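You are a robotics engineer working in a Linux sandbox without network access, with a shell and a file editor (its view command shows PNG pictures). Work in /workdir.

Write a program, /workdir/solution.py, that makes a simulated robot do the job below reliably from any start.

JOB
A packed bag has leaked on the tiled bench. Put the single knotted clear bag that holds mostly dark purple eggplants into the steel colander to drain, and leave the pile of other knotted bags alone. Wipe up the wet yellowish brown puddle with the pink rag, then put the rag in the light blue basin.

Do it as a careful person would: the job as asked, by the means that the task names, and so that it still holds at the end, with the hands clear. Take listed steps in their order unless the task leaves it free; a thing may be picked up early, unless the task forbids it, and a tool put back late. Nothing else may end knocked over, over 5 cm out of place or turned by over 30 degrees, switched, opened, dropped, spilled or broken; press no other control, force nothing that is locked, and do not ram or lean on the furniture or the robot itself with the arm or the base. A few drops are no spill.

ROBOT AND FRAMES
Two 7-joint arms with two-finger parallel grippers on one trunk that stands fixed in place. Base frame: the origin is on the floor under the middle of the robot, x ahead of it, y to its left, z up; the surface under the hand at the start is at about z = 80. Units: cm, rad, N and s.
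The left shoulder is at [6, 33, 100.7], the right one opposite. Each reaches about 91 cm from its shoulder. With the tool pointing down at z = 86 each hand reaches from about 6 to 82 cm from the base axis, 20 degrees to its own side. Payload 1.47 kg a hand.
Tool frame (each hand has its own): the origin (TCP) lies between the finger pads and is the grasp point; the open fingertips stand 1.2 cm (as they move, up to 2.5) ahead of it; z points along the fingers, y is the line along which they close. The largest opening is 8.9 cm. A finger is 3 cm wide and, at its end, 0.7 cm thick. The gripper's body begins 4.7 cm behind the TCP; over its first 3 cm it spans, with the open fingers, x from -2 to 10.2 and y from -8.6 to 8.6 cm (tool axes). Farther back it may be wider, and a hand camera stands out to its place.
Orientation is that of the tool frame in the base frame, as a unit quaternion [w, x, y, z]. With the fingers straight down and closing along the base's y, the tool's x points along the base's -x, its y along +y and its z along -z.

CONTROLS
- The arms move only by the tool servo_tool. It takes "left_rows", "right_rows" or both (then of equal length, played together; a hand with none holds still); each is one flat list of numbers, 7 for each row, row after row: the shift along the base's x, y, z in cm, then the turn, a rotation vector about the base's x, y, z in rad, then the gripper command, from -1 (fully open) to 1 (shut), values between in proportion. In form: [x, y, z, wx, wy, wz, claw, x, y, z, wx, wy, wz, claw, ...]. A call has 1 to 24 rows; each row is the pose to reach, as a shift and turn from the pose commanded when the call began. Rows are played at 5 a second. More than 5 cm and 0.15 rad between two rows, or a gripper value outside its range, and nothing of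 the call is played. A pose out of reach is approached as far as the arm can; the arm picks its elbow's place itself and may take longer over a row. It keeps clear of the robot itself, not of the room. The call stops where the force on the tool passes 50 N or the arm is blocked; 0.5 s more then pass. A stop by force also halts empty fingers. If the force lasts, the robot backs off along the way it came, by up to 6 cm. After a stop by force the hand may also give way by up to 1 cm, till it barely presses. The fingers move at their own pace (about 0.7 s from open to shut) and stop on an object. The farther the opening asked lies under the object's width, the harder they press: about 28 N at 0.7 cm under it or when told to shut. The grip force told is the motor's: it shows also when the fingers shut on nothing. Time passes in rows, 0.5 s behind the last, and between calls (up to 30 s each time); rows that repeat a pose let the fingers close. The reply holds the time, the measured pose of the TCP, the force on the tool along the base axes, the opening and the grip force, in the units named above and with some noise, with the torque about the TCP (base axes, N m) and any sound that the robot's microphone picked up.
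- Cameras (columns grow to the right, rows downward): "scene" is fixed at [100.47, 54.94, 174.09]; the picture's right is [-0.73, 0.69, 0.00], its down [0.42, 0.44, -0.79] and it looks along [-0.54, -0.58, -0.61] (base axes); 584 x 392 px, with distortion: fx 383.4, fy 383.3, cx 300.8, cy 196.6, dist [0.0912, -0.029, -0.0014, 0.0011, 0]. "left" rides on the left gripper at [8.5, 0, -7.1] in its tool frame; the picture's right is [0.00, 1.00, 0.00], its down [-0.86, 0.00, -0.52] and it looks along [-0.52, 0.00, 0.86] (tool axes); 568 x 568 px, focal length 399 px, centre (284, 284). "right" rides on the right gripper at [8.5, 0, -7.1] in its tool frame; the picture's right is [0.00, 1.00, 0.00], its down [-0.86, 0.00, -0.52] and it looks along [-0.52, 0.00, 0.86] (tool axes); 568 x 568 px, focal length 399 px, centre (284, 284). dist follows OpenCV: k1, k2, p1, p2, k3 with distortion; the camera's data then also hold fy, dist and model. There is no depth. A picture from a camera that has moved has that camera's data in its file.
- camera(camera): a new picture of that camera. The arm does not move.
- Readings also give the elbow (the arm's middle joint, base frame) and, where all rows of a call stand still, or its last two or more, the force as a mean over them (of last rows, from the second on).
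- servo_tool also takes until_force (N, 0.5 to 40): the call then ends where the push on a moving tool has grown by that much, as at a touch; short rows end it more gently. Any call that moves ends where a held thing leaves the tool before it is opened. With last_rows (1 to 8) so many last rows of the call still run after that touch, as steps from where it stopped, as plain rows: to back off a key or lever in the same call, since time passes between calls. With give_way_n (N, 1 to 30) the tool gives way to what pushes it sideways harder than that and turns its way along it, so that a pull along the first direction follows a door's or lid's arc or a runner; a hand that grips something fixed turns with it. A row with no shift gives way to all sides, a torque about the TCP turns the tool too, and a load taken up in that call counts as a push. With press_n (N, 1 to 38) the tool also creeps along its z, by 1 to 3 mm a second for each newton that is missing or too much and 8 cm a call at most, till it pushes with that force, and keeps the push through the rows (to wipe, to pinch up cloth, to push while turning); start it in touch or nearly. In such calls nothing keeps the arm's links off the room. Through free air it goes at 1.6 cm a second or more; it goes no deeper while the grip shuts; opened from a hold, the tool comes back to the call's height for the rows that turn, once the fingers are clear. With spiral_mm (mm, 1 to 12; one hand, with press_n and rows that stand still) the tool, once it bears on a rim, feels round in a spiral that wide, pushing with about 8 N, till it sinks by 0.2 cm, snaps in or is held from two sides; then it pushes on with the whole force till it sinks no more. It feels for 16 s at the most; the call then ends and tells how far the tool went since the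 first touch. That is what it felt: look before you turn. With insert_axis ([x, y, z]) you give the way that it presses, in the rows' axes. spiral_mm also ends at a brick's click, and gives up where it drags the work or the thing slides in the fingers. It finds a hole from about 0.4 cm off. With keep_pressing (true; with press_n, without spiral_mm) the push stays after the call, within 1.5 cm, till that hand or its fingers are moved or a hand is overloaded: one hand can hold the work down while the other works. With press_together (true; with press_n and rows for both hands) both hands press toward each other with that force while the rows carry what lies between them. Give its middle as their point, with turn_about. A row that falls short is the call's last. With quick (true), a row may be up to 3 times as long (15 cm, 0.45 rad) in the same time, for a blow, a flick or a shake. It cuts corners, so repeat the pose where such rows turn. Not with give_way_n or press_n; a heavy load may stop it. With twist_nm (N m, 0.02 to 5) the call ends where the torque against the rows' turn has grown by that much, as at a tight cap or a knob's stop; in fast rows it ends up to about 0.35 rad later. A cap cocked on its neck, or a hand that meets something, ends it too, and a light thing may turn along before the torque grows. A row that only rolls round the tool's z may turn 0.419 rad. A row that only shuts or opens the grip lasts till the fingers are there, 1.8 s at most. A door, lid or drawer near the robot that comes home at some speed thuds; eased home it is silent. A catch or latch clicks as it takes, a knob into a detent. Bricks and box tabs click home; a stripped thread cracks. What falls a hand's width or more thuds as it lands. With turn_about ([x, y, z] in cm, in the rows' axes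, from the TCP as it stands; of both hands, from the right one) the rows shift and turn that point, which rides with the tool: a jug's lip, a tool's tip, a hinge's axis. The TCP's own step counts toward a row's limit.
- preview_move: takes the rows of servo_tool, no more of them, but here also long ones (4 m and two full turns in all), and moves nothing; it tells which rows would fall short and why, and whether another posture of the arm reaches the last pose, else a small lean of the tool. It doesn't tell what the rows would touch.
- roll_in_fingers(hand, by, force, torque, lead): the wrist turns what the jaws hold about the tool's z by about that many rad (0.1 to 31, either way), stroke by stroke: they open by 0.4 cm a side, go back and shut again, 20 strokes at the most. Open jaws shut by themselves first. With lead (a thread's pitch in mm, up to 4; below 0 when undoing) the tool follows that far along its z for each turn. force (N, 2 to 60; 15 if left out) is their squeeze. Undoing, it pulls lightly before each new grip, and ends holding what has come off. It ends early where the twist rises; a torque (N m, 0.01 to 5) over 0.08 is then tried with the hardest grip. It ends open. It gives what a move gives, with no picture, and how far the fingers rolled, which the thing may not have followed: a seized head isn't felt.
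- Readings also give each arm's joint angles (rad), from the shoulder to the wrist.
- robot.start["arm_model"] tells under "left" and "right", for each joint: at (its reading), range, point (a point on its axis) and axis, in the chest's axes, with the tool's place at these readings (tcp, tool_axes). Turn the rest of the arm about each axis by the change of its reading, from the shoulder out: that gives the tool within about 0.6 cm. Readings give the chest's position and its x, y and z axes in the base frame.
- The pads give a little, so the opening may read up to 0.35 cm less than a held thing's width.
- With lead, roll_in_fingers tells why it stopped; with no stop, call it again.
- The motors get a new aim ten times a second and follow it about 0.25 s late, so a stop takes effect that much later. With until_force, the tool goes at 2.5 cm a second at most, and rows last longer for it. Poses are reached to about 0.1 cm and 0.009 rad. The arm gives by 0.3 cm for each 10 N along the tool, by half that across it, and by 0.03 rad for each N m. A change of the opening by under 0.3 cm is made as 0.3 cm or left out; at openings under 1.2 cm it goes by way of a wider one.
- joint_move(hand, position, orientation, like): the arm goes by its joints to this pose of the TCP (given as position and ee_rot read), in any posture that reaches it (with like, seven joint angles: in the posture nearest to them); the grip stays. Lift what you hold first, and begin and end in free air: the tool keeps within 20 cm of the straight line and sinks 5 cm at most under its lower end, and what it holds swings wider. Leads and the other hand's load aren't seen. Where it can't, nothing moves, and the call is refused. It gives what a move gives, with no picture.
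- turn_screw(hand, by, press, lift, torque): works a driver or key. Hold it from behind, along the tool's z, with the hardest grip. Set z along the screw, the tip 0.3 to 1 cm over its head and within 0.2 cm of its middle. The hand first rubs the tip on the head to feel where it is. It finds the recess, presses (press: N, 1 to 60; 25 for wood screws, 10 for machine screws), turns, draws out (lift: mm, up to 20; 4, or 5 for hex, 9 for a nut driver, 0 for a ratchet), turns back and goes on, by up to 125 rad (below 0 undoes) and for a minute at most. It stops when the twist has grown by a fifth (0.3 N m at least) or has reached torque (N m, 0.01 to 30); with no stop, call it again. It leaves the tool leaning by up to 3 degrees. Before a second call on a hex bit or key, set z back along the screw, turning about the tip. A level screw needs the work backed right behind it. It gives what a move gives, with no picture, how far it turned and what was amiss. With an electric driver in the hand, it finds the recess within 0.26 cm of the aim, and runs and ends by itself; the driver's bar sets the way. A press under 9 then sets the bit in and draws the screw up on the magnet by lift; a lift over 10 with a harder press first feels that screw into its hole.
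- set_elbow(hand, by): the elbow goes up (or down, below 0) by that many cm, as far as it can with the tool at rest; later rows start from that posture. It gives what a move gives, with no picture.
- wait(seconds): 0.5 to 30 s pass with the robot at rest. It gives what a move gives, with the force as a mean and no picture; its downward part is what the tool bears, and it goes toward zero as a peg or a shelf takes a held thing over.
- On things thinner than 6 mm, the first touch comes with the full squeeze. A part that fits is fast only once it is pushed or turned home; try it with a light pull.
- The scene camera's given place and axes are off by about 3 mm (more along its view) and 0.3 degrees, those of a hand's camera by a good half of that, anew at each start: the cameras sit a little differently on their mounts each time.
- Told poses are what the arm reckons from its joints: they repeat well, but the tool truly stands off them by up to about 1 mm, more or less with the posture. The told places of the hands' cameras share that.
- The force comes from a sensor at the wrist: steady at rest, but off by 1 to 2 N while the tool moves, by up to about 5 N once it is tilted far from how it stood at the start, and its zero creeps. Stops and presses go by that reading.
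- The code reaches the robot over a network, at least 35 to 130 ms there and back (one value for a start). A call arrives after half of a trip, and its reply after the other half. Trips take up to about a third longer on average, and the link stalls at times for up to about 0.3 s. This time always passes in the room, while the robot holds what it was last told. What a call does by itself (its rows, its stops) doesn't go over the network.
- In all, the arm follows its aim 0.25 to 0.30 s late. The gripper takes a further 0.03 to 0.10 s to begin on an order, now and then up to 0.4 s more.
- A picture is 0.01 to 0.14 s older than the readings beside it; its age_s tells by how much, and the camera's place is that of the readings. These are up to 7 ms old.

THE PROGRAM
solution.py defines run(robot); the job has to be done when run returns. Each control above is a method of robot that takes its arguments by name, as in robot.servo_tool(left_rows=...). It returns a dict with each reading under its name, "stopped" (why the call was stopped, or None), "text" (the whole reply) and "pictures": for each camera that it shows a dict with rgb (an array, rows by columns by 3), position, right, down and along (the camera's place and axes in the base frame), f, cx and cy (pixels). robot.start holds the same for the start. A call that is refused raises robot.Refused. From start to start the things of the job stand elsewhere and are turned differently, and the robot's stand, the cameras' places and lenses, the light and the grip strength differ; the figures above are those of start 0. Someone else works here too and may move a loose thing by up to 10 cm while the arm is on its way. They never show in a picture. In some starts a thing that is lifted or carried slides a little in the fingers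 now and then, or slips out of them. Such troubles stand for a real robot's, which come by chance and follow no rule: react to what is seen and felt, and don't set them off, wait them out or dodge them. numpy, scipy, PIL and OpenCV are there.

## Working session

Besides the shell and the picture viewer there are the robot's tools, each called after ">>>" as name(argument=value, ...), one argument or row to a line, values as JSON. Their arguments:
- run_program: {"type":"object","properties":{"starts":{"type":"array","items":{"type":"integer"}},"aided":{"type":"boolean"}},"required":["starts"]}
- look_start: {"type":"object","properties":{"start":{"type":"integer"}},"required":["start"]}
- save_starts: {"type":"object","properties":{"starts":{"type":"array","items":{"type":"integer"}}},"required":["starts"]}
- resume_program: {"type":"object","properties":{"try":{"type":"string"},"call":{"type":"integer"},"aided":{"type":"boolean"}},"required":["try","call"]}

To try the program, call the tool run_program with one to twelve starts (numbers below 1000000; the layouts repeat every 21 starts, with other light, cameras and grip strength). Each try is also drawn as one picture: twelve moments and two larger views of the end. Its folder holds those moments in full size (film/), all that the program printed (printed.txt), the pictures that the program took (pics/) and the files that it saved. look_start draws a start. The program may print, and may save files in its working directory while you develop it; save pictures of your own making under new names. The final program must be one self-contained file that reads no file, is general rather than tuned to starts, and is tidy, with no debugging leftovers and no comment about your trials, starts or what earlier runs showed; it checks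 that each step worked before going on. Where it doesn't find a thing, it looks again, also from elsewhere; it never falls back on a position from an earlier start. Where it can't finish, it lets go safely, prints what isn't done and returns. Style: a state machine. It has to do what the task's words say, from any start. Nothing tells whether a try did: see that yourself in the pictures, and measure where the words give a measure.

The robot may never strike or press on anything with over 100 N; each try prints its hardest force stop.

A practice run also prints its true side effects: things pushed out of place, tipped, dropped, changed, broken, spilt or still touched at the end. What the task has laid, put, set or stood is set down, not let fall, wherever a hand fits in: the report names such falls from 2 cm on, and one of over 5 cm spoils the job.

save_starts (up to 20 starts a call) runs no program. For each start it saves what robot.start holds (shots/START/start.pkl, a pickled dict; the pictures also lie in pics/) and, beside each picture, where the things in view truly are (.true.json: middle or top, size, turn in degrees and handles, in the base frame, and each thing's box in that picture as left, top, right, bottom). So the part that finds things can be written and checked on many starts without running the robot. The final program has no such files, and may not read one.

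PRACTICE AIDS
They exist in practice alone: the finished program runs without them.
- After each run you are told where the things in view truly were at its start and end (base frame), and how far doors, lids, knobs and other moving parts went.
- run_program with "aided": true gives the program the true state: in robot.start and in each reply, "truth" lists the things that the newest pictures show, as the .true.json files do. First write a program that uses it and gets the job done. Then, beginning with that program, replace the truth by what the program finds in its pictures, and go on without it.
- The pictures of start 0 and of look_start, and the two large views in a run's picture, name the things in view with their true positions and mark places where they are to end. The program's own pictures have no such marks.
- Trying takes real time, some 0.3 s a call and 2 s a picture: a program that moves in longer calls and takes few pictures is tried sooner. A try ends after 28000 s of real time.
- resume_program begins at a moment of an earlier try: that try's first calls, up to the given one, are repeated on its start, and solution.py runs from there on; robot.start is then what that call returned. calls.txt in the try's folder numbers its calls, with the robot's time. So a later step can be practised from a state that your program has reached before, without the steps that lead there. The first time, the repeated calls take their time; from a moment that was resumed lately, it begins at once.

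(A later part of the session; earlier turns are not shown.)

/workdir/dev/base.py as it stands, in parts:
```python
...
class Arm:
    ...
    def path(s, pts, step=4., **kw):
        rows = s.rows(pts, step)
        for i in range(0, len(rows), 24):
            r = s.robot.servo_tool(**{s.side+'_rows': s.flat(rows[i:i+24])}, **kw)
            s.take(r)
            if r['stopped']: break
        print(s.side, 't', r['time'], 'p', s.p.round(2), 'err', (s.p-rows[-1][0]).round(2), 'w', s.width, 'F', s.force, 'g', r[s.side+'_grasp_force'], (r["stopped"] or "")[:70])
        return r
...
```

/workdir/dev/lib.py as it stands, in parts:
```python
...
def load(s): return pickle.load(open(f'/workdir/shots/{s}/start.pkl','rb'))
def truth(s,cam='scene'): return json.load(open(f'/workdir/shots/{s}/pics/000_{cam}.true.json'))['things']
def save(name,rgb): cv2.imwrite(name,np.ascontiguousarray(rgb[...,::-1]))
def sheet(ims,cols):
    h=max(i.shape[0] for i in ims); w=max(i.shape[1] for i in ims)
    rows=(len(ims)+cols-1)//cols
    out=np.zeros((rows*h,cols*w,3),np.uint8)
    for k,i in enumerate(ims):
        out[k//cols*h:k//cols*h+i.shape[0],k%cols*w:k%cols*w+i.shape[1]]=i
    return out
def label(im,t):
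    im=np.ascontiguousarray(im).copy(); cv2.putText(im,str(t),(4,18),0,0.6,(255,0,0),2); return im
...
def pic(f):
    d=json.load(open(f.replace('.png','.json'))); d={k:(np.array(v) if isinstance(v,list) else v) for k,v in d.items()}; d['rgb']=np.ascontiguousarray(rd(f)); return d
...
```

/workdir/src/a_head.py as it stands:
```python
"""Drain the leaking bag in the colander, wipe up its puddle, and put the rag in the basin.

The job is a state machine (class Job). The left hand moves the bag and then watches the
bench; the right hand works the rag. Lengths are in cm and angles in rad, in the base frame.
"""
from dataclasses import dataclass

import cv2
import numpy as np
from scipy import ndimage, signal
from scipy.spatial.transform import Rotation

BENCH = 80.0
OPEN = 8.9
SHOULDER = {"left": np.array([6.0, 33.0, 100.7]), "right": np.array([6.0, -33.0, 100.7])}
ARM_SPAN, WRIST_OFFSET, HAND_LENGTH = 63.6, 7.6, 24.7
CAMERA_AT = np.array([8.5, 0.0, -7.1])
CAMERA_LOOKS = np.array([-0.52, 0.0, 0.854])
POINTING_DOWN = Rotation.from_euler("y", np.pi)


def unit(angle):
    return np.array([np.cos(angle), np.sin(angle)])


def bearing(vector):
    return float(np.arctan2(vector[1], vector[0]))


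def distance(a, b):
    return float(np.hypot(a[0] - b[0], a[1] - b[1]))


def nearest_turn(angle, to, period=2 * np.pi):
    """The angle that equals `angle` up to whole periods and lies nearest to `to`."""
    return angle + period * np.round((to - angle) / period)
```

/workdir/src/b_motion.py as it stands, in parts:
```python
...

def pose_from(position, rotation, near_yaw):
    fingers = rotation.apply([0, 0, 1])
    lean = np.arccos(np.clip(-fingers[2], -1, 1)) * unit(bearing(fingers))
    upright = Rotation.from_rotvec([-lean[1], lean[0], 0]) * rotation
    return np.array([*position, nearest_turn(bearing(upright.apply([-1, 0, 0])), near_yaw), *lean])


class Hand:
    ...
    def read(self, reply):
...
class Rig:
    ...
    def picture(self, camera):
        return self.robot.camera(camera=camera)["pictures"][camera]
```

View /workdir/dev/s0.png

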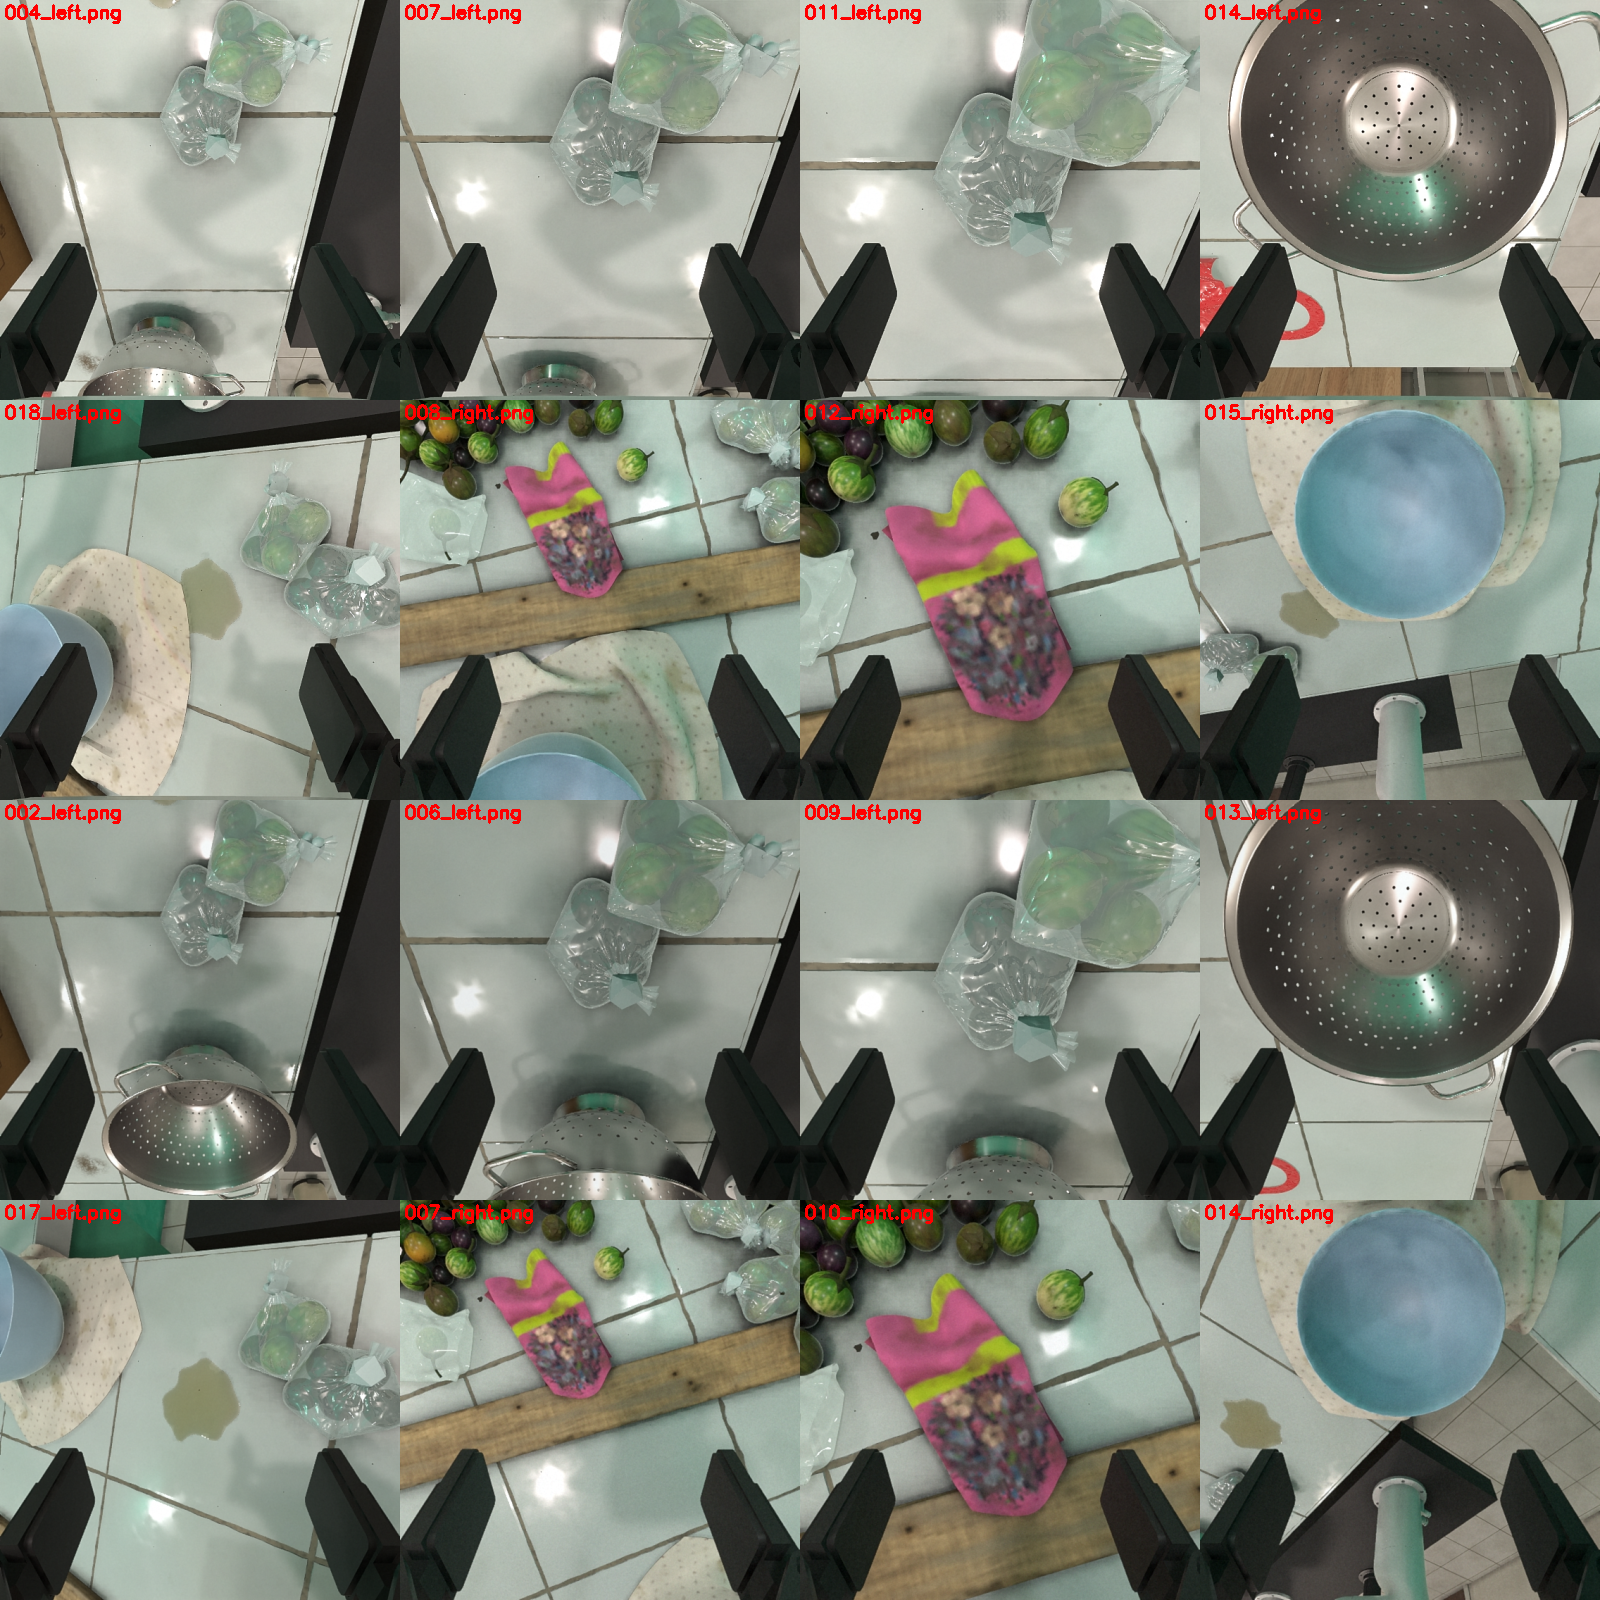

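```bash
cd /workdir; cat > src/c_vision.py <<'E'
# ---------------------------------------------------------------------------------- vision

def project(picture, points):
    """Pixel coordinates of points in a picture; those it cannot show land outside of it."""
    offset = np.asarray(points, float) - picture["position"]
    depth = offset @ picture["along"]
    x = offset @ picture["right"] / np.maximum(depth, 1e-3)
    y = offset @ picture["down"] / np.maximum(depth, 1e-3)
    r2 = x * x + y * y
    if picture.get("dist") is not None:
        k1, k2, p1, p2, k3 = picture["dist"]
        gain = 1 + r2 * (k1 + r2 * (k2 + r2 * k3))
        x, y = (x * gain + 2 * p1 * x * y + p2 * (r2 + 2 * x * x),
                y * gain + 2 * p2 * x * y + p1 * (r2 + 2 * y * y))
    pixels = np.stack([picture["f"] * x + picture["cx"],
                       picture.get("fy", picture["f"]) * y + picture["cy"]], -1)
    return np.where(((depth > 1) & (r2 < 2))[..., None], pixels, -9).astype(np.float32)


def tones(rgb):
    """Lightness, yellowness and greenness as logarithms, so that a colour cast only adds to them."""
    red, green, blue = np.moveaxis(np.log(np.asarray(rgb, np.float32) + 8), -1, 0)
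    return np.stack([(red + green + blue) / 3, (red + green) / 2 - blue,
                     green - (red + blue) / 2], -1)


class TopView:
    """A picture redrawn from straight above, true to scale for whatever lies at height z."""

    def __init__(self, picture, z, middle, half, cell, tile=None):
        self.cell, self.z, self.eye = cell, z, np.asarray(picture["position"])
        self.corner = np.subtract(middle[:2], half)
        counts = np.round(2 * np.broadcast_to(half, 2) / cell).astype(int) + 1
        self.xy = self.corner + cell * np.moveaxis(np.indices(counts), 0, -1)
        pixels = project(picture, np.dstack([self.xy, np.full(counts, z)]))
        rgb = cv2.GaussianBlur(picture["rgb"].astype(np.float32), (0, 0), 0.8)
        self.rgb = cv2.remap(rgb, pixels, None, cv2.INTER_LINEAR, borderMode=cv2.BORDER_REPLICATE)
        self.seen = ((pixels >= 1) & (pixels <= np.subtract(rgb.shape[1::-1], 2))).all(-1)
        self.tones = tones(self.rgb) - (0 if tile is None else tile)
        self.light, self.yellow, self.green = np.moveaxis(self.tones, -1, 0)

    def disc(self, radius):
        size = 2 * int(round(radius / self.cell)) + 1
        return cv2.getStructuringElement(cv2.MORPH_ELLIPSE, (size, size))

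    def blur(self, values, sigma):
        return cv2.GaussianBlur(np.asarray(values, np.float32), (0, 0), sigma / self.cell)

    def mean_over(self, values, mask, sigma):
        """The local mean of the values in the mask; it fades to zero far from the mask."""
        return self.blur(values * mask, sigma) / (self.blur(mask, sigma) + 1e-3)

    def opened(self, mask, radius):
        return cv2.morphologyEx(mask.astype(np.uint8), cv2.MORPH_OPEN, self.disc(radius)) > 0

    def closed(self, mask, radius):
        return cv2.morphologyEx(mask.astype(np.uint8), cv2.MORPH_CLOSE, self.disc(radius)) > 0

    def gap_to(self, mask):
        if not mask.any():
            return np.full(mask.shape, 1e3)
        return ndimage.distance_transform_edt(~mask) * self.cell

    def away_from(self, point):
        return np.linalg.norm(self.xy - point[:2], axis=-1)

    def area(self, mask):
        return mask.sum() * self.cell ** 2

    def blobs(self, mask, least_area):
        """The connected parts of a mask, largest first."""
        labels, count = ndimage.label(mask)
        sizes = np.bincount(labels.ravel(), minlength=count + 1)[1:] * self.cell ** 2
        return [labels == k + 1 for k in np.argsort(-sizes) if sizes[k] >= least_area]

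    def hull(self, mask):
        filled = np.zeros(mask.shape, np.uint8)
        cv2.fillConvexPoly(filled, cv2.convexHull(cv2.findNonZero(mask.astype(np.uint8))), 1)
        return filled > 0

    def slopes(self, values, sigma):
        return np.gradient(self.blur(values, sigma), self.cell)

    def against_tiles(self):
        """The tones less those of the bare tiles nearby, whose sheen changes from place to place."""
        smooth = self.gap_to(~self.seen | (np.hypot(*self.slopes(self.light, 0.2)) > 0.12)) > 0.6
        bare = (smooth & (abs(self.light + 0.1) < 0.35) & (abs(self.yellow) < 0.05)
                & (abs(self.green - 0.01) < 0.06))
        return [values - self.mean_over(values, bare, 3.5) for values in np.moveaxis(self.tones, -1, 0)]


def tile_tones(picture):
    """The tones of the bench's tiles in this camera: the commonest pale, even colour on it."""
    view = TopView(picture, BENCH, (48, 0), (24, 80), 0.5)
    even = view.seen & (np.hypot(*view.slopes(view.light, 0.5)) < 0.05)
    samples = view.tones[even & (view.light > np.percentile(view.light[view.seen], 70) - 0.35)]
    tile = np.median(samples, 0)
    for width in (0.08, 0.05, 0.03, 0.03):
        weights = np.exp(-np.square((samples - tile)[:, 1:] / width).sum(1) / 2)
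        tile = np.average(samples, 0, weights + 1e-9)
    return tile


E
cd dev; cat > vis.py <<'E'
from lib import *
exec(open('/workdir/src/a_head.py').read()+open('/workdir/src/b_motion.py').read()+open('/workdir/src/c_vision.py').read())
def g(a): return np.dstack([np.clip(a,0,255).astype(np.uint8)]*3)
def runpics(r,cam): return [pic(f) for f in sorted(glob.glob(f'/workdir/runs/{r}/pics/*_{cam}.png'))]
R10=[os.path.basename(f) for f in sorted(glob.glob('/workdir/runs/010_*'))]
def bagy(s): return [-4.9,5.1,-19.9,-9.9,-9.9,-14.9,-9.9,-19.9,-14.9,5.1,-9.9,5.1,-9.9,-9.9,-14.9,-14.9,-14.9,-14.9,-4.9,5.1,-14.9][s%21]
def num(r): return int(r.split('start')[1])
def outline(im,m,c):
    im=np.ascontiguousarray(im.astype(np.uint8)); cv2.drawContours(im,cv2.findContours(m.astype(np.uint8),cv2.RETR_LIST,cv2.CHAIN_APPROX_NONE)[0],-1,c,1); return im
E
python3 -c "
from vis import *
np.set_printoptions(precision=3,suppress=True)
for r in R10[:4]:
    print(r,[tile_tones(p) for p in runpics(r,'left')])
ims=[]
for r in R10[:6]:
    P=runpics(r,'left'); t=tile_tones(P[0])
    for p in (P[0],P[2],P[5]):
        v=TopView(p,82,(37,bagy(num(r))-3),14,0.15,t); l,y,gr=v.against_tiles()
        ims+=[label(v.rgb.astype(np.uint8),r[9:]),g(128+l*250),g(128+1200*(gr-0.5*y))]
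save('s0.png',sheet(ims,9))
"
```

```text
010_start10 [array([ 5.209, -0.073,  0.023], dtype=float32), array([ 5.156, -0.073,  0.016], dtype=float32), array([ 5.131, -0.072,  0.014], dtype=float32), array([ 5.108, -0.072,  0.012], dtype=float32), array([ 5.226, -0.069,  0.023], dtype=float32), array([ 5.172, -0.076,  0.035], dtype=float32)]
010_start16 [array([ 5.191, -0.016,  0.046], dtype=float32), array([ 5.146, -0.014,  0.043], dtype=float32), array([ 5.141, -0.01 ,  0.044], dtype=float32), array([ 5.192, -0.012,  0.038], dtype=float32), array([ 5.313, -0.009,  0.043], dtype=float32), array([ 5.189, -0.02 ,  0.06 ], dtype=float32)]
010_start23 [array([5.142, 0.036, 0.055], dtype=float32), array([5.115, 0.038, 0.054], dtype=float32), array([4.984, 0.041, 0.055], dtype=float32), array([5.086, 0.038, 0.051], dtype=float32), array([5.239, 0.044, 0.052], dtype=float32), array([5.197, 0.026, 0.069], dtype=float32)]
010_start28 [array([ 5.266, -0.053,  0.061], dtype=float32), array([ 5.248, -0.048,  0.054], dtype=float32), array([ 5.253, -0.049,  0.051], dtype=float32), array([ 5.21 , -0.05 ,  0.048], dtype=float32), array([ 5.119, -0.044,  0.059], dtype=float32), array([ 5.16 , -0.06 ,  0.075], dtype=float32)]
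```

View /workdir/dev/s0.png

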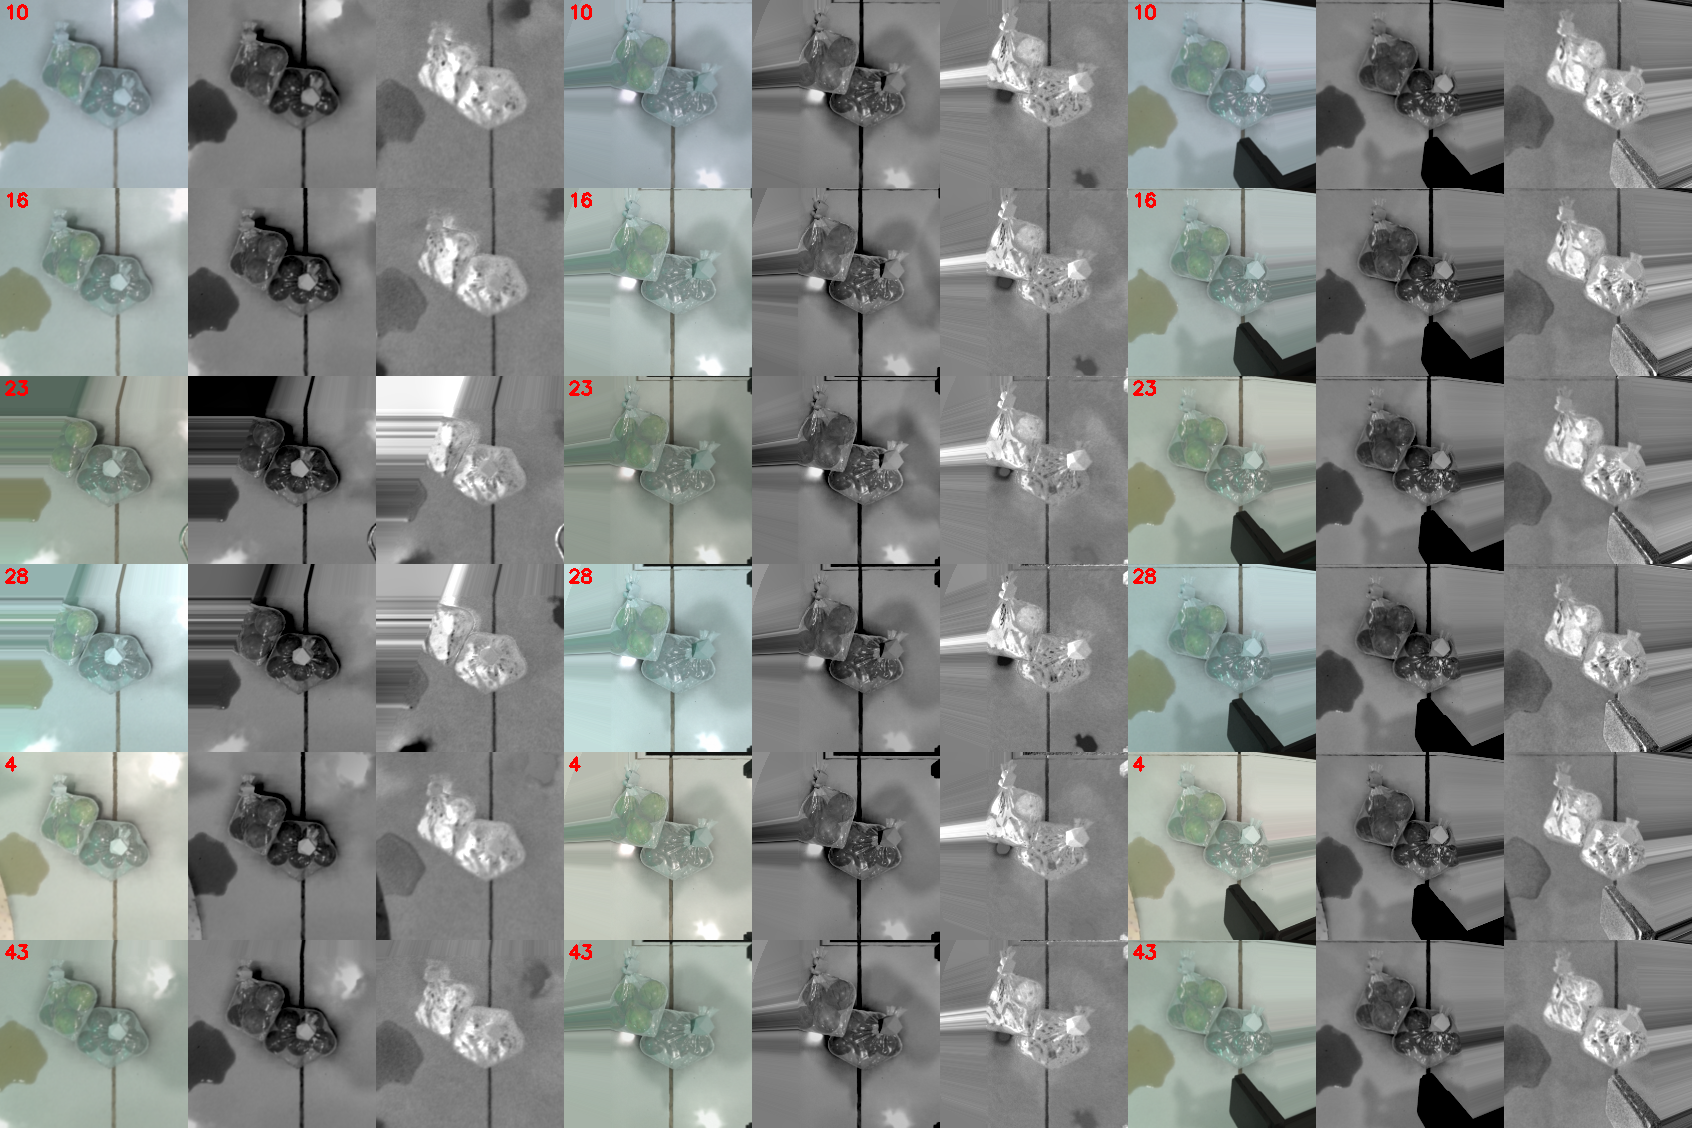

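```bash
cd /workdir/dev; python3 -c "
from vis import *
np.set_printoptions(precision=2,suppress=True)
S={}
for s in range(80):
    d=load(s); by=bagy(s); T={t['name']:t for t in truth(s)}
    b=np.array(T['small basin']['centre']); c=np.array(T['colander']['centre'])
    spots=dict(puddle=(41.5,by-14.5,80,1.5),purple=(38.5,by-3.5,82,1),green=(33,by-6,83,1.8),pink=(92,by-41.5,81,1),board=(74.5,by-42,81.6,2),board2=(80,by-13,81.6,1),basin=(b[0],b[1],91.9,8),col=(c[0],c[1],92.4,10),cloth=(b[0]+12,b[1]+2,80.5,1.5))
    for cam,p in d['pictures'].items():
        t=tile_tones(p)
        for n,(x,y,z,r) in spots.items():
            v=TopView(p,z,(x,y),r,0.2,t); m=v.away_from(np.array([x,y]))<r
            if v.seen[m].all():
                val=np.median(v.tones[m],0)
                if val[0]>-1.3: S.setdefault((n,cam=='scene'),[]).append(val)
for k in sorted(S): a=np.array(S[k]); print(k,len(a),*np.percentile(a,[3,50,97],axis=0).T)
"
```

```text
('basin', False) 43 [-0.4  -0.25 -0.19] [-0.23 -0.22 -0.2 ] [-0.    0.01  0.02]
('basin', True) 80 [-0.24 -0.15 -0.05] [-0.24 -0.2  -0.19] [-0.02  0.01  0.05]
('board', False) 71 [-0.37 -0.34 -0.3 ] [0.31 0.32 0.33] [0.02 0.03 0.04]
('board', True) 80 [-0.37 -0.32 -0.28] [0.3  0.31 0.33] [0.02 0.03 0.04]
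('board2', False) 129 [-0.87 -0.39 -0.34] [0.27 0.33 0.34] [0.01 0.03 0.03]
('board2', True) 80 [-0.87 -0.47 -0.35] [0.29 0.34 0.57] [-0.03  0.03  0.08]
('cloth', False) 79 [-0.62 -0.5   0.05] [-0.3  -0.28  0.08] [-0.01  0.08  0.12]
('cloth', True) 80 [-0.13  0.01  0.11] [0.06 0.07 0.09] [-0.02 -0.01  0.01]
('col', False) 6 [-0.66 -0.63 -0.56] [0.04 0.05 0.05] [-0.04 -0.03 -0.03]
('col', True) 80 [-0.63 -0.54 -0.45] [0.03 0.06 0.07] [-0.05 -0.03  0.02]
('green', False) 132 [-0.38 -0.32 -0.26] [0.   0.02 0.03] [0.05 0.09 0.11]
('green', True) 80 [-0.38 -0.29 -0.24] [0.02 0.04 0.07] [0.04 0.08 0.13]
('pink', False) 84 [-0.37 -0.3  -0.23] [0.05 0.23 0.36] [-0.5  -0.13  0.05]
('pink', True) 80 [-0.54 -0.42 -0.32] [0.02 0.11 0.46] [-0.54 -0.43 -0.01]
('puddle', False) 154 [-0.34 -0.3  -0.27] [0.18 0.23 0.24] [0.05 0.07 0.1 ]
('puddle', True) 80 [-0.37 -0.33 -0.3 ] [0.19 0.24 0.26] [0.06 0.08 0.1 ]
('purple', False) 137 [-0.37 -0.32 -0.15] [-0.04 -0.03 -0.01] [0.01 0.05 0.07]
('purple', True) 80 [-0.39 -0.32 -0.2 ] [-0.04 -0.03 -0.02] [0.01 0.05 0.07]
```

```bash
cd /workdir; cat > src/d_find.py <<'E'
@dataclass
class Bowl:
    """A round vessel as the cameras know it."""
    name: str
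    radius: float
    rim: float
    floor: float
    colour: callable


COLANDER = Bowl("colander", 11.4, BENCH + 12.4, BENCH + 2.5, lambda view: (
    (view.light < -0.25) & (view.light > -1.6) & (abs(view.yellow - 0.04) < 0.1) & (view.green < 0.12)))
BASIN = Bowl("basin", 10.0, BENCH + 11.8, BENCH + 0.8, lambda view: (
    (view.yellow < -0.12) & (view.light > -0.9) & (abs(view.green) < 0.2)))


def find_bowl(picture, tile, bowl, middle, half):
    """The middle of a bowl: a round edge of its size at rim height, with its colour inside."""
    view = TopView(picture, bowl.rim, middle, np.add(half, bowl.radius + 2), 0.25, tile)
    inside = view.gap_to(~view.seen) > 0.5
    slopes = [complex(1, 0) * dx + 1j * dy for dx, dy in
              (view.slopes(view.light, 0.25), view.slopes(2.5 * view.yellow, 0.25))]
    edges = inside * sum(s * s for s in slopes) / (sum(abs(s) ** 2 for s in slopes) + 0.1 ** 2)
    reach = int((bowl.radius + 1.5) / view.cell)
    dx, dy = np.mgrid[-reach:reach + 1, -reach:reach + 1] * view.cell
    ring = np.exp(-np.square((np.hypot(dx, dy) - bowl.radius) / 0.35) / 2)
    disc = np.hypot(dx, dy) < bowl.radius - 1

    def total(values, kernel):
        return signal.fftconvolve(values, kernel / abs(kernel).sum(), "same").real

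    roundness = total(edges, ring * np.exp(-2j * np.arctan2(dy, dx)))
    filling = total(bowl.colour(view) & inside, disc) / (total(inside, disc) + 0.05)
    score = roundness * np.clip(filling / 0.4, 0, 1)
    best = np.unravel_index(score.argmax(), score.shape)
    return view.xy[best] if score[best] > 0.3 else None


@dataclass
class Bag:
    """The dark bag: the middle of its fruit, their narrowest way, and what else is in a bag near it."""
    middle: np.ndarray
    across: float
    neighbours: np.ndarray


def bag_films(view):
    """Masks of the bags' film, which tints what is behind it, and of the bags with green fruit."""
    light, yellow, green = view.against_tiles()
    film = (view.seen & (view.blur(green - yellow / 2, 0.2) > 0.025) & (light > -0.9)
            & (yellow > -0.13) & (green < 0.22))
    film = view.opened(ndimage.binary_fill_holes(view.closed(film, 0.4)), 0.8)
    green_fruit = view.opened(film & (view.blur(yellow + green, 0.3) > 0.075) & (light < -0.1), 0.7)
    others = np.zeros_like(film)
    for blob in view.blobs(view.closed(green_fruit, 1.5), 8):
        others |= view.hull(blob)
    return film, view.gap_to(others) < 0.6, light


def find_bag(picture, tile, middle, half):
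    """The bag of dark fruit that lies by itself on the tiles."""
    view = TopView(picture, BENCH + 2, middle, half, 0.15 if np.max(half) < 25 else 0.25, tile)
    film, others, light = bag_films(view)
    crinkled = np.hypot(*view.slopes(view.light, 0.15)) > 0.12
    tiles = (view.light > -0.45) & (abs(view.yellow) < 0.06) & (abs(view.green) < 0.07) & ~film
    best, best_score = None, 0
    for core in view.blobs(view.opened(film & ~others, 2.2), 30):
        body = film & ~others & (view.gap_to(core) < 1.2)
        gap = view.gap_to(body)
        around = view.seen & (gap > 1.5) & (gap < 4)
        fruit = view.opened(view.closed(body & (light < -0.2), 0.3), 0.7) & body
        score = tiles[around].mean() * crinkled[body].mean()
        if (view.area(body) < 110 and view.area(fruit) > 18 and tiles[around].mean() > 0.35
                and crinkled[body].mean() > 0.35 and score > best_score):
            best, best_score = (body, fruit), score
    if best is None:
        return None
    body, fruit = best
    angles = np.arange(0, np.pi, 0.03)
    across = angles[np.ptp(view.xy[view.hull(fruit)] @ unit(angles), axis=0).argmin()]
    axes = np.array([unit(across), unit(across + np.pi / 2)])
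    middles = [(spread.min(0) + spread.max(0)) / 2 for spread in
               (view.xy[fruit] @ axes.T, view.xy[body] @ axes.T)]
    neighbours = view.xy[others | (film & (view.gap_to(others) < 2) & (view.gap_to(body) > 0.8))]
    return Bag((0.6 * middles[0] + 0.4 * middles[1]) @ axes, across, neighbours[::7])


def pink(view):
    return view.seen & (view.green < -0.27) & (view.yellow < 0.2 - 0.2 * view.green) & (view.light > -1.1)


def find_rag(picture, tile, middle, half, z=BENCH + 1):
    """The points that the pink rag covers."""
    view = TopView(picture, z, middle, half, 0.25, tile)
    patches = view.opened(pink(view), 0.25)
    for blob in view.blobs(view.gap_to(patches) < 3, 40):
        if view.area(blob & patches) > 12:
            return view.xy[view.hull(blob & patches)]
    return None


def find_puddle(picture, tile, middle, half):
    """The points that the puddle covers: an even, yellowish brown patch among the tiles."""
    view = TopView(picture, BENCH, middle, half, 0.2, tile)
    wet = view.seen & (view.yellow > 0.12) & (view.green > 0.02) & (view.light > -0.7)
    for blob in view.blobs(view.opened(ndimage.binary_fill_holes(view.closed(wet, 0.3)), 0.9), 15):
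        gap = view.gap_to(blob)
        around = view.seen & (gap > 1) & (gap < 3)
        _, yellow, green = np.median(view.tones[blob], 0)
        if (view.area(blob) < 250 and green > 0.17 * yellow and green < 0.6 * yellow
                and (abs(view.yellow[around]) < 0.1).mean() > 0.75
                and (view.light[around] > -0.4).mean() > 0.6):
            return view.xy[blob]
    return None


E
cd dev; sed -i "s#open('/workdir/src/c_vision.py').read())#open('/workdir/src/c_vision.py').read()+open('/workdir/src/d_find.py').read())#" vis.py; cat > t_find.py <<'E'
from vis import *
import time
np.set_printoptions(precision=2,suppress=True)
E={}
def test(tag,s,cam,p,t,T):
    by=bagy(s)
    res=dict(col=(find_bowl(p,t,COLANDER,(48,0),(28,80)),T['colander']['centre'][:2]),bas=(find_bowl(p,t,BASIN,(48,0),(28,80)),T['small basin']['centre'][:2]))
    b=find_bag(p,t,(45,0),(25,70)); res['bag']=(None if b is None else b.middle,(37.1,by))
    if b is not None: E.setdefault(('ang',tag),[]).append([nearest_turn(b.across,0,np.pi),0])
    r=find_rag(p,t,(62,-10),(42,75)); res['rag']=(None if r is None else r.mean(0),(86.7,by-43))
    r=find_puddle(p,t,(45,0),(25,70)); res['pud']=(None if r is None else r.mean(0),(41,by-16.1))
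    for n,(got,tr) in res.items():
        if got is None: E.setdefault((n,tag),[]).append([np.nan]*2); continue
        e=got-tr; E.setdefault((n,tag),[]).append(e)
        if np.hypot(*e)>{'col':1,'bas':1,'bag':1.6,'rag':5,'pud':3}[n]: print('BAD',n,tag,s,e)
t0=time.time()
for s in range(80):
    d=load(s); T={t['name']:t for t in truth(s)}
    for cam,p in d['pictures'].items(): test(cam,s,cam,p,tile_tones(p),T)
for r in R10:
    s=num(r); T={t['name']:t for t in truth(s)}
    for cam in ('left','right'):
        P=runpics(r,cam); t=tile_tones(P[0])
        for i,p in enumerate(P[1:]): test(f'{cam}{i+1}',s,cam,p,t,T)
for k in sorted(E):
    a=np.array(E[k],float); ok=~np.isnan(a[:,0])
    if ok.any(): print(k,f'{ok.sum()}/{len(a)}',a[ok].mean(0),a[ok].std(0),np.abs(a[ok]).max(0))
print(time.time()-t0)
E
python3 t_find.py 2>&1 | tail -90
```

```text
BAD bas scene 49 [ 0.15 -1.15]
BAD bag left 49 [ 9.61 38.38]
BAD bas scene 50 [-1.05 -0.45]
BAD bag scene 51 [ 9.03 34.63]
BAD bag left 51 [ 0.62 -1.77]
BAD bag left 52 [ 0.04 -1.64]
BAD bag left 53 [ 0.23 -1.83]
BAD bag left 54 [-0.46 -1.62]
BAD bag scene 55 [ 6.83 35.08]
BAD bag left 55 [-0.13 -1.69]
BAD col scene 56 [0.15 1.  ]
BAD bas scene 56 [-0.55  1.1 ]
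BAD bag scene 56 [ 4.99 35.14]
BAD col scene 58 [ 0.95 -1.1 ]
BAD bag scene 58 [ 6.5  18.57]
BAD pud left 58 [1.17 3.55]
BAD bag left 59 [ 0.04 -1.78]
BAD bas scene 60 [-1.25  0.2 ]
BAD bag left 61 [ 5.85 32.15]
BAD bas scene 62 [-0.9  -0.75]
BAD bag left 62 [ 1.21 -1.72]
BAD col scene 63 [-0.4 -1.2]
BAD bas scene 63 [-1.1  -1.95]
BAD col scene 64 [ 0.7 -1.2]
BAD bas scene 65 [-1.2  0.1]
BAD pud left 65 [0.91 3.4 ]
BAD bag left 68 [-0.04 -2.03]
BAD col scene 69 [ 1.   -1.25]
BAD bas scene 69 [ 0.3 -1. ]
BAD col left 69 [-0.75 -0.75]
BAD bas scene 70 [-1.1  0.1]
BAD bag left 70 [10.05 38.31]
BAD bas scene 71 [-0.55 -1.45]
BAD bas scene 72 [-1.1 -0.1]
BAD col scene 73 [ 1.   -0.45]
BAD bag left 73 [ 0.15 -2.04]
BAD bag left 76 [ 0.11 -2.05]
BAD bag left 77 [-2.43 32.5 ]
BAD bag left 78 [ 7.69 33.89]
BAD col scene 79 [ 1.2 -1.6]
BAD bas scene 79 [ 0.4  -1.25]
BAD bag scene 79 [ 6.31 18.75]
BAD col right1 10 [-16.25 -73.7 ]
BAD bag right1 16 [-4.13 -8.9 ]
BAD bag left1 23 [-0.86 16.52]
BAD bag left5 23 [ 0.24 -1.63]
BAD bag right1 23 [-0.1  14.65]
BAD col left1 4 [  1.85 -16.55]
BAD col left4 4 [ 0.35 -1.05]
BAD col right1 4 [-24.65 -81.55]
BAD col left1 75 [-0.3 -1.1]
('ang', 'left') 74/74 [0.6 0. ] [0.99 0.  ] [1.56 0.  ]
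('ang', 'left1') 1/1 [1.32 0.  ] [0. 0.] [1.32 0.  ]
('ang', 'left2') 1/1 [0. 0.] [0. 0.] [0. 0.]
('ang', 'left3') 4/4 [0.13 0.  ] [0.19 0.  ] [0.45 0.  ]
('ang', 'left5') 8/8 [0.55 0.  ] [0.68 0.  ] [1.56 0.  ]
('ang', 'right') 6/6 [-0.24  0.  ] [1.05 0.  ] [1.56 0.  ]
('ang', 'right1') 2/2 [1.02 0.  ] [0.24 0.  ] [1.26 0.  ]
('ang', 'scene') 12/12 [-0.06  0.  ] [1.38 0.  ] [1.56 0.  ]
('bag', 'left') 74/80 [0.51 5.42] [ 2.45 13.44] [10.05 38.38]
('bag', 'left1') 1/8 [-0.86 16.52] [0. 0.] [ 0.86 16.52]
('bag', 'left2') 1/8 [0.   0.03] [0. 0.] [0.   0.03]
('bag', 'left3') 4/8 [ 0.6  -0.49] [0.24 0.21] [0.92 0.67]
('bag', 'left5') 8/8 [ 0.01 -1.02] [0.14 0.54] [0.24 1.63]
('bag', 'right') 6/80 [ 0.3  -0.07] [0.16 0.37] [0.55 0.6 ]
('bag', 'right1') 2/8 [-2.11  2.87] [ 2.02 11.78] [ 4.13 14.65]
('bag', 'scene') 12/80 [ 6.16 27.43] [2.23 6.21] [ 9.03 35.14]
('bas', 'left5') 2/8 [-0.12  0.25] [0.23 0.  ] [0.35 0.25]
('bas', 'right') 74/80 [0.01 0.  ] [0.21 0.21] [0.4 0.6]
('bas', 'right1') 8/8 [-0.04  0.08] [0.18 0.13] [0.35 0.35]
('bas', 'right4') 8/8 [-0.13  0.05] [0.17 0.12] [0.35 0.25]
('bas', 'scene') 80/80 [-0.18 -0.27] [0.62 0.71] [1.55 2.3 ]
('col', 'left') 42/80 [-0.41 -0.31] [0.27 0.31] [0.85 1.  ]
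('col', 'left1') 5/8 [ 0.24 -3.74] [0.84 6.42] [ 1.85 16.55]
('col', 'left4') 8/8 [ 0.08 -0.49] [0.29 0.28] [0.45 1.05]
('col', 'right') 1/80 [  46.25 -101.95] [0. 0.] [ 46.25 101.95]
('col', 'right1') 2/8 [-20.45 -77.62] [4.2  3.93] [24.65 81.55]
('col', 'scene') 80/80 [ 0.38 -0.12] [0.61 0.6 ] [1.85 1.6 ]
('pud', 'left') 77/80 [0.01 0.37] [0.28 0.87] [1.17 3.55]
('pud', 'left5') 7/8 [0.16 0.05] [0.11 0.31] [0.33 0.68]
('pud', 'right') 76/80 [ 0.24 -0.07] [0.3  0.37] [2.18 2.81]
('pud', 'right1') 8/8 [0.11 0.16] [0.37 0.37] [0.71 1.13]
('pud', 'right4') 8/8 [ 0.11 -0.09] [0.42 0.67] [0.8  1.32]
('pud', 'scene') 80/80 [-0.04 -0.15] [0.61 0.66] [1.79 1.89]
('rag', 'left') 25/80 [-0.19  1.61] [1.85 1.71] [4.24 4.33]
('rag', 'right') 80/80 [0.58 0.37] [0.9  0.66] [3.36 2.66]
('rag', 'right2') 8/8 [-0.44  0.15] [0.12 0.08] [0.62 0.25]
('rag', 'right3') 8/8 [-0.6   0.14] [0.12 0.11] [0.85 0.29]
('rag', 'scene') 80/80 [-0.69  0.02] [0.52 0.65] [1.98 1.86]
80.57580208778381
```

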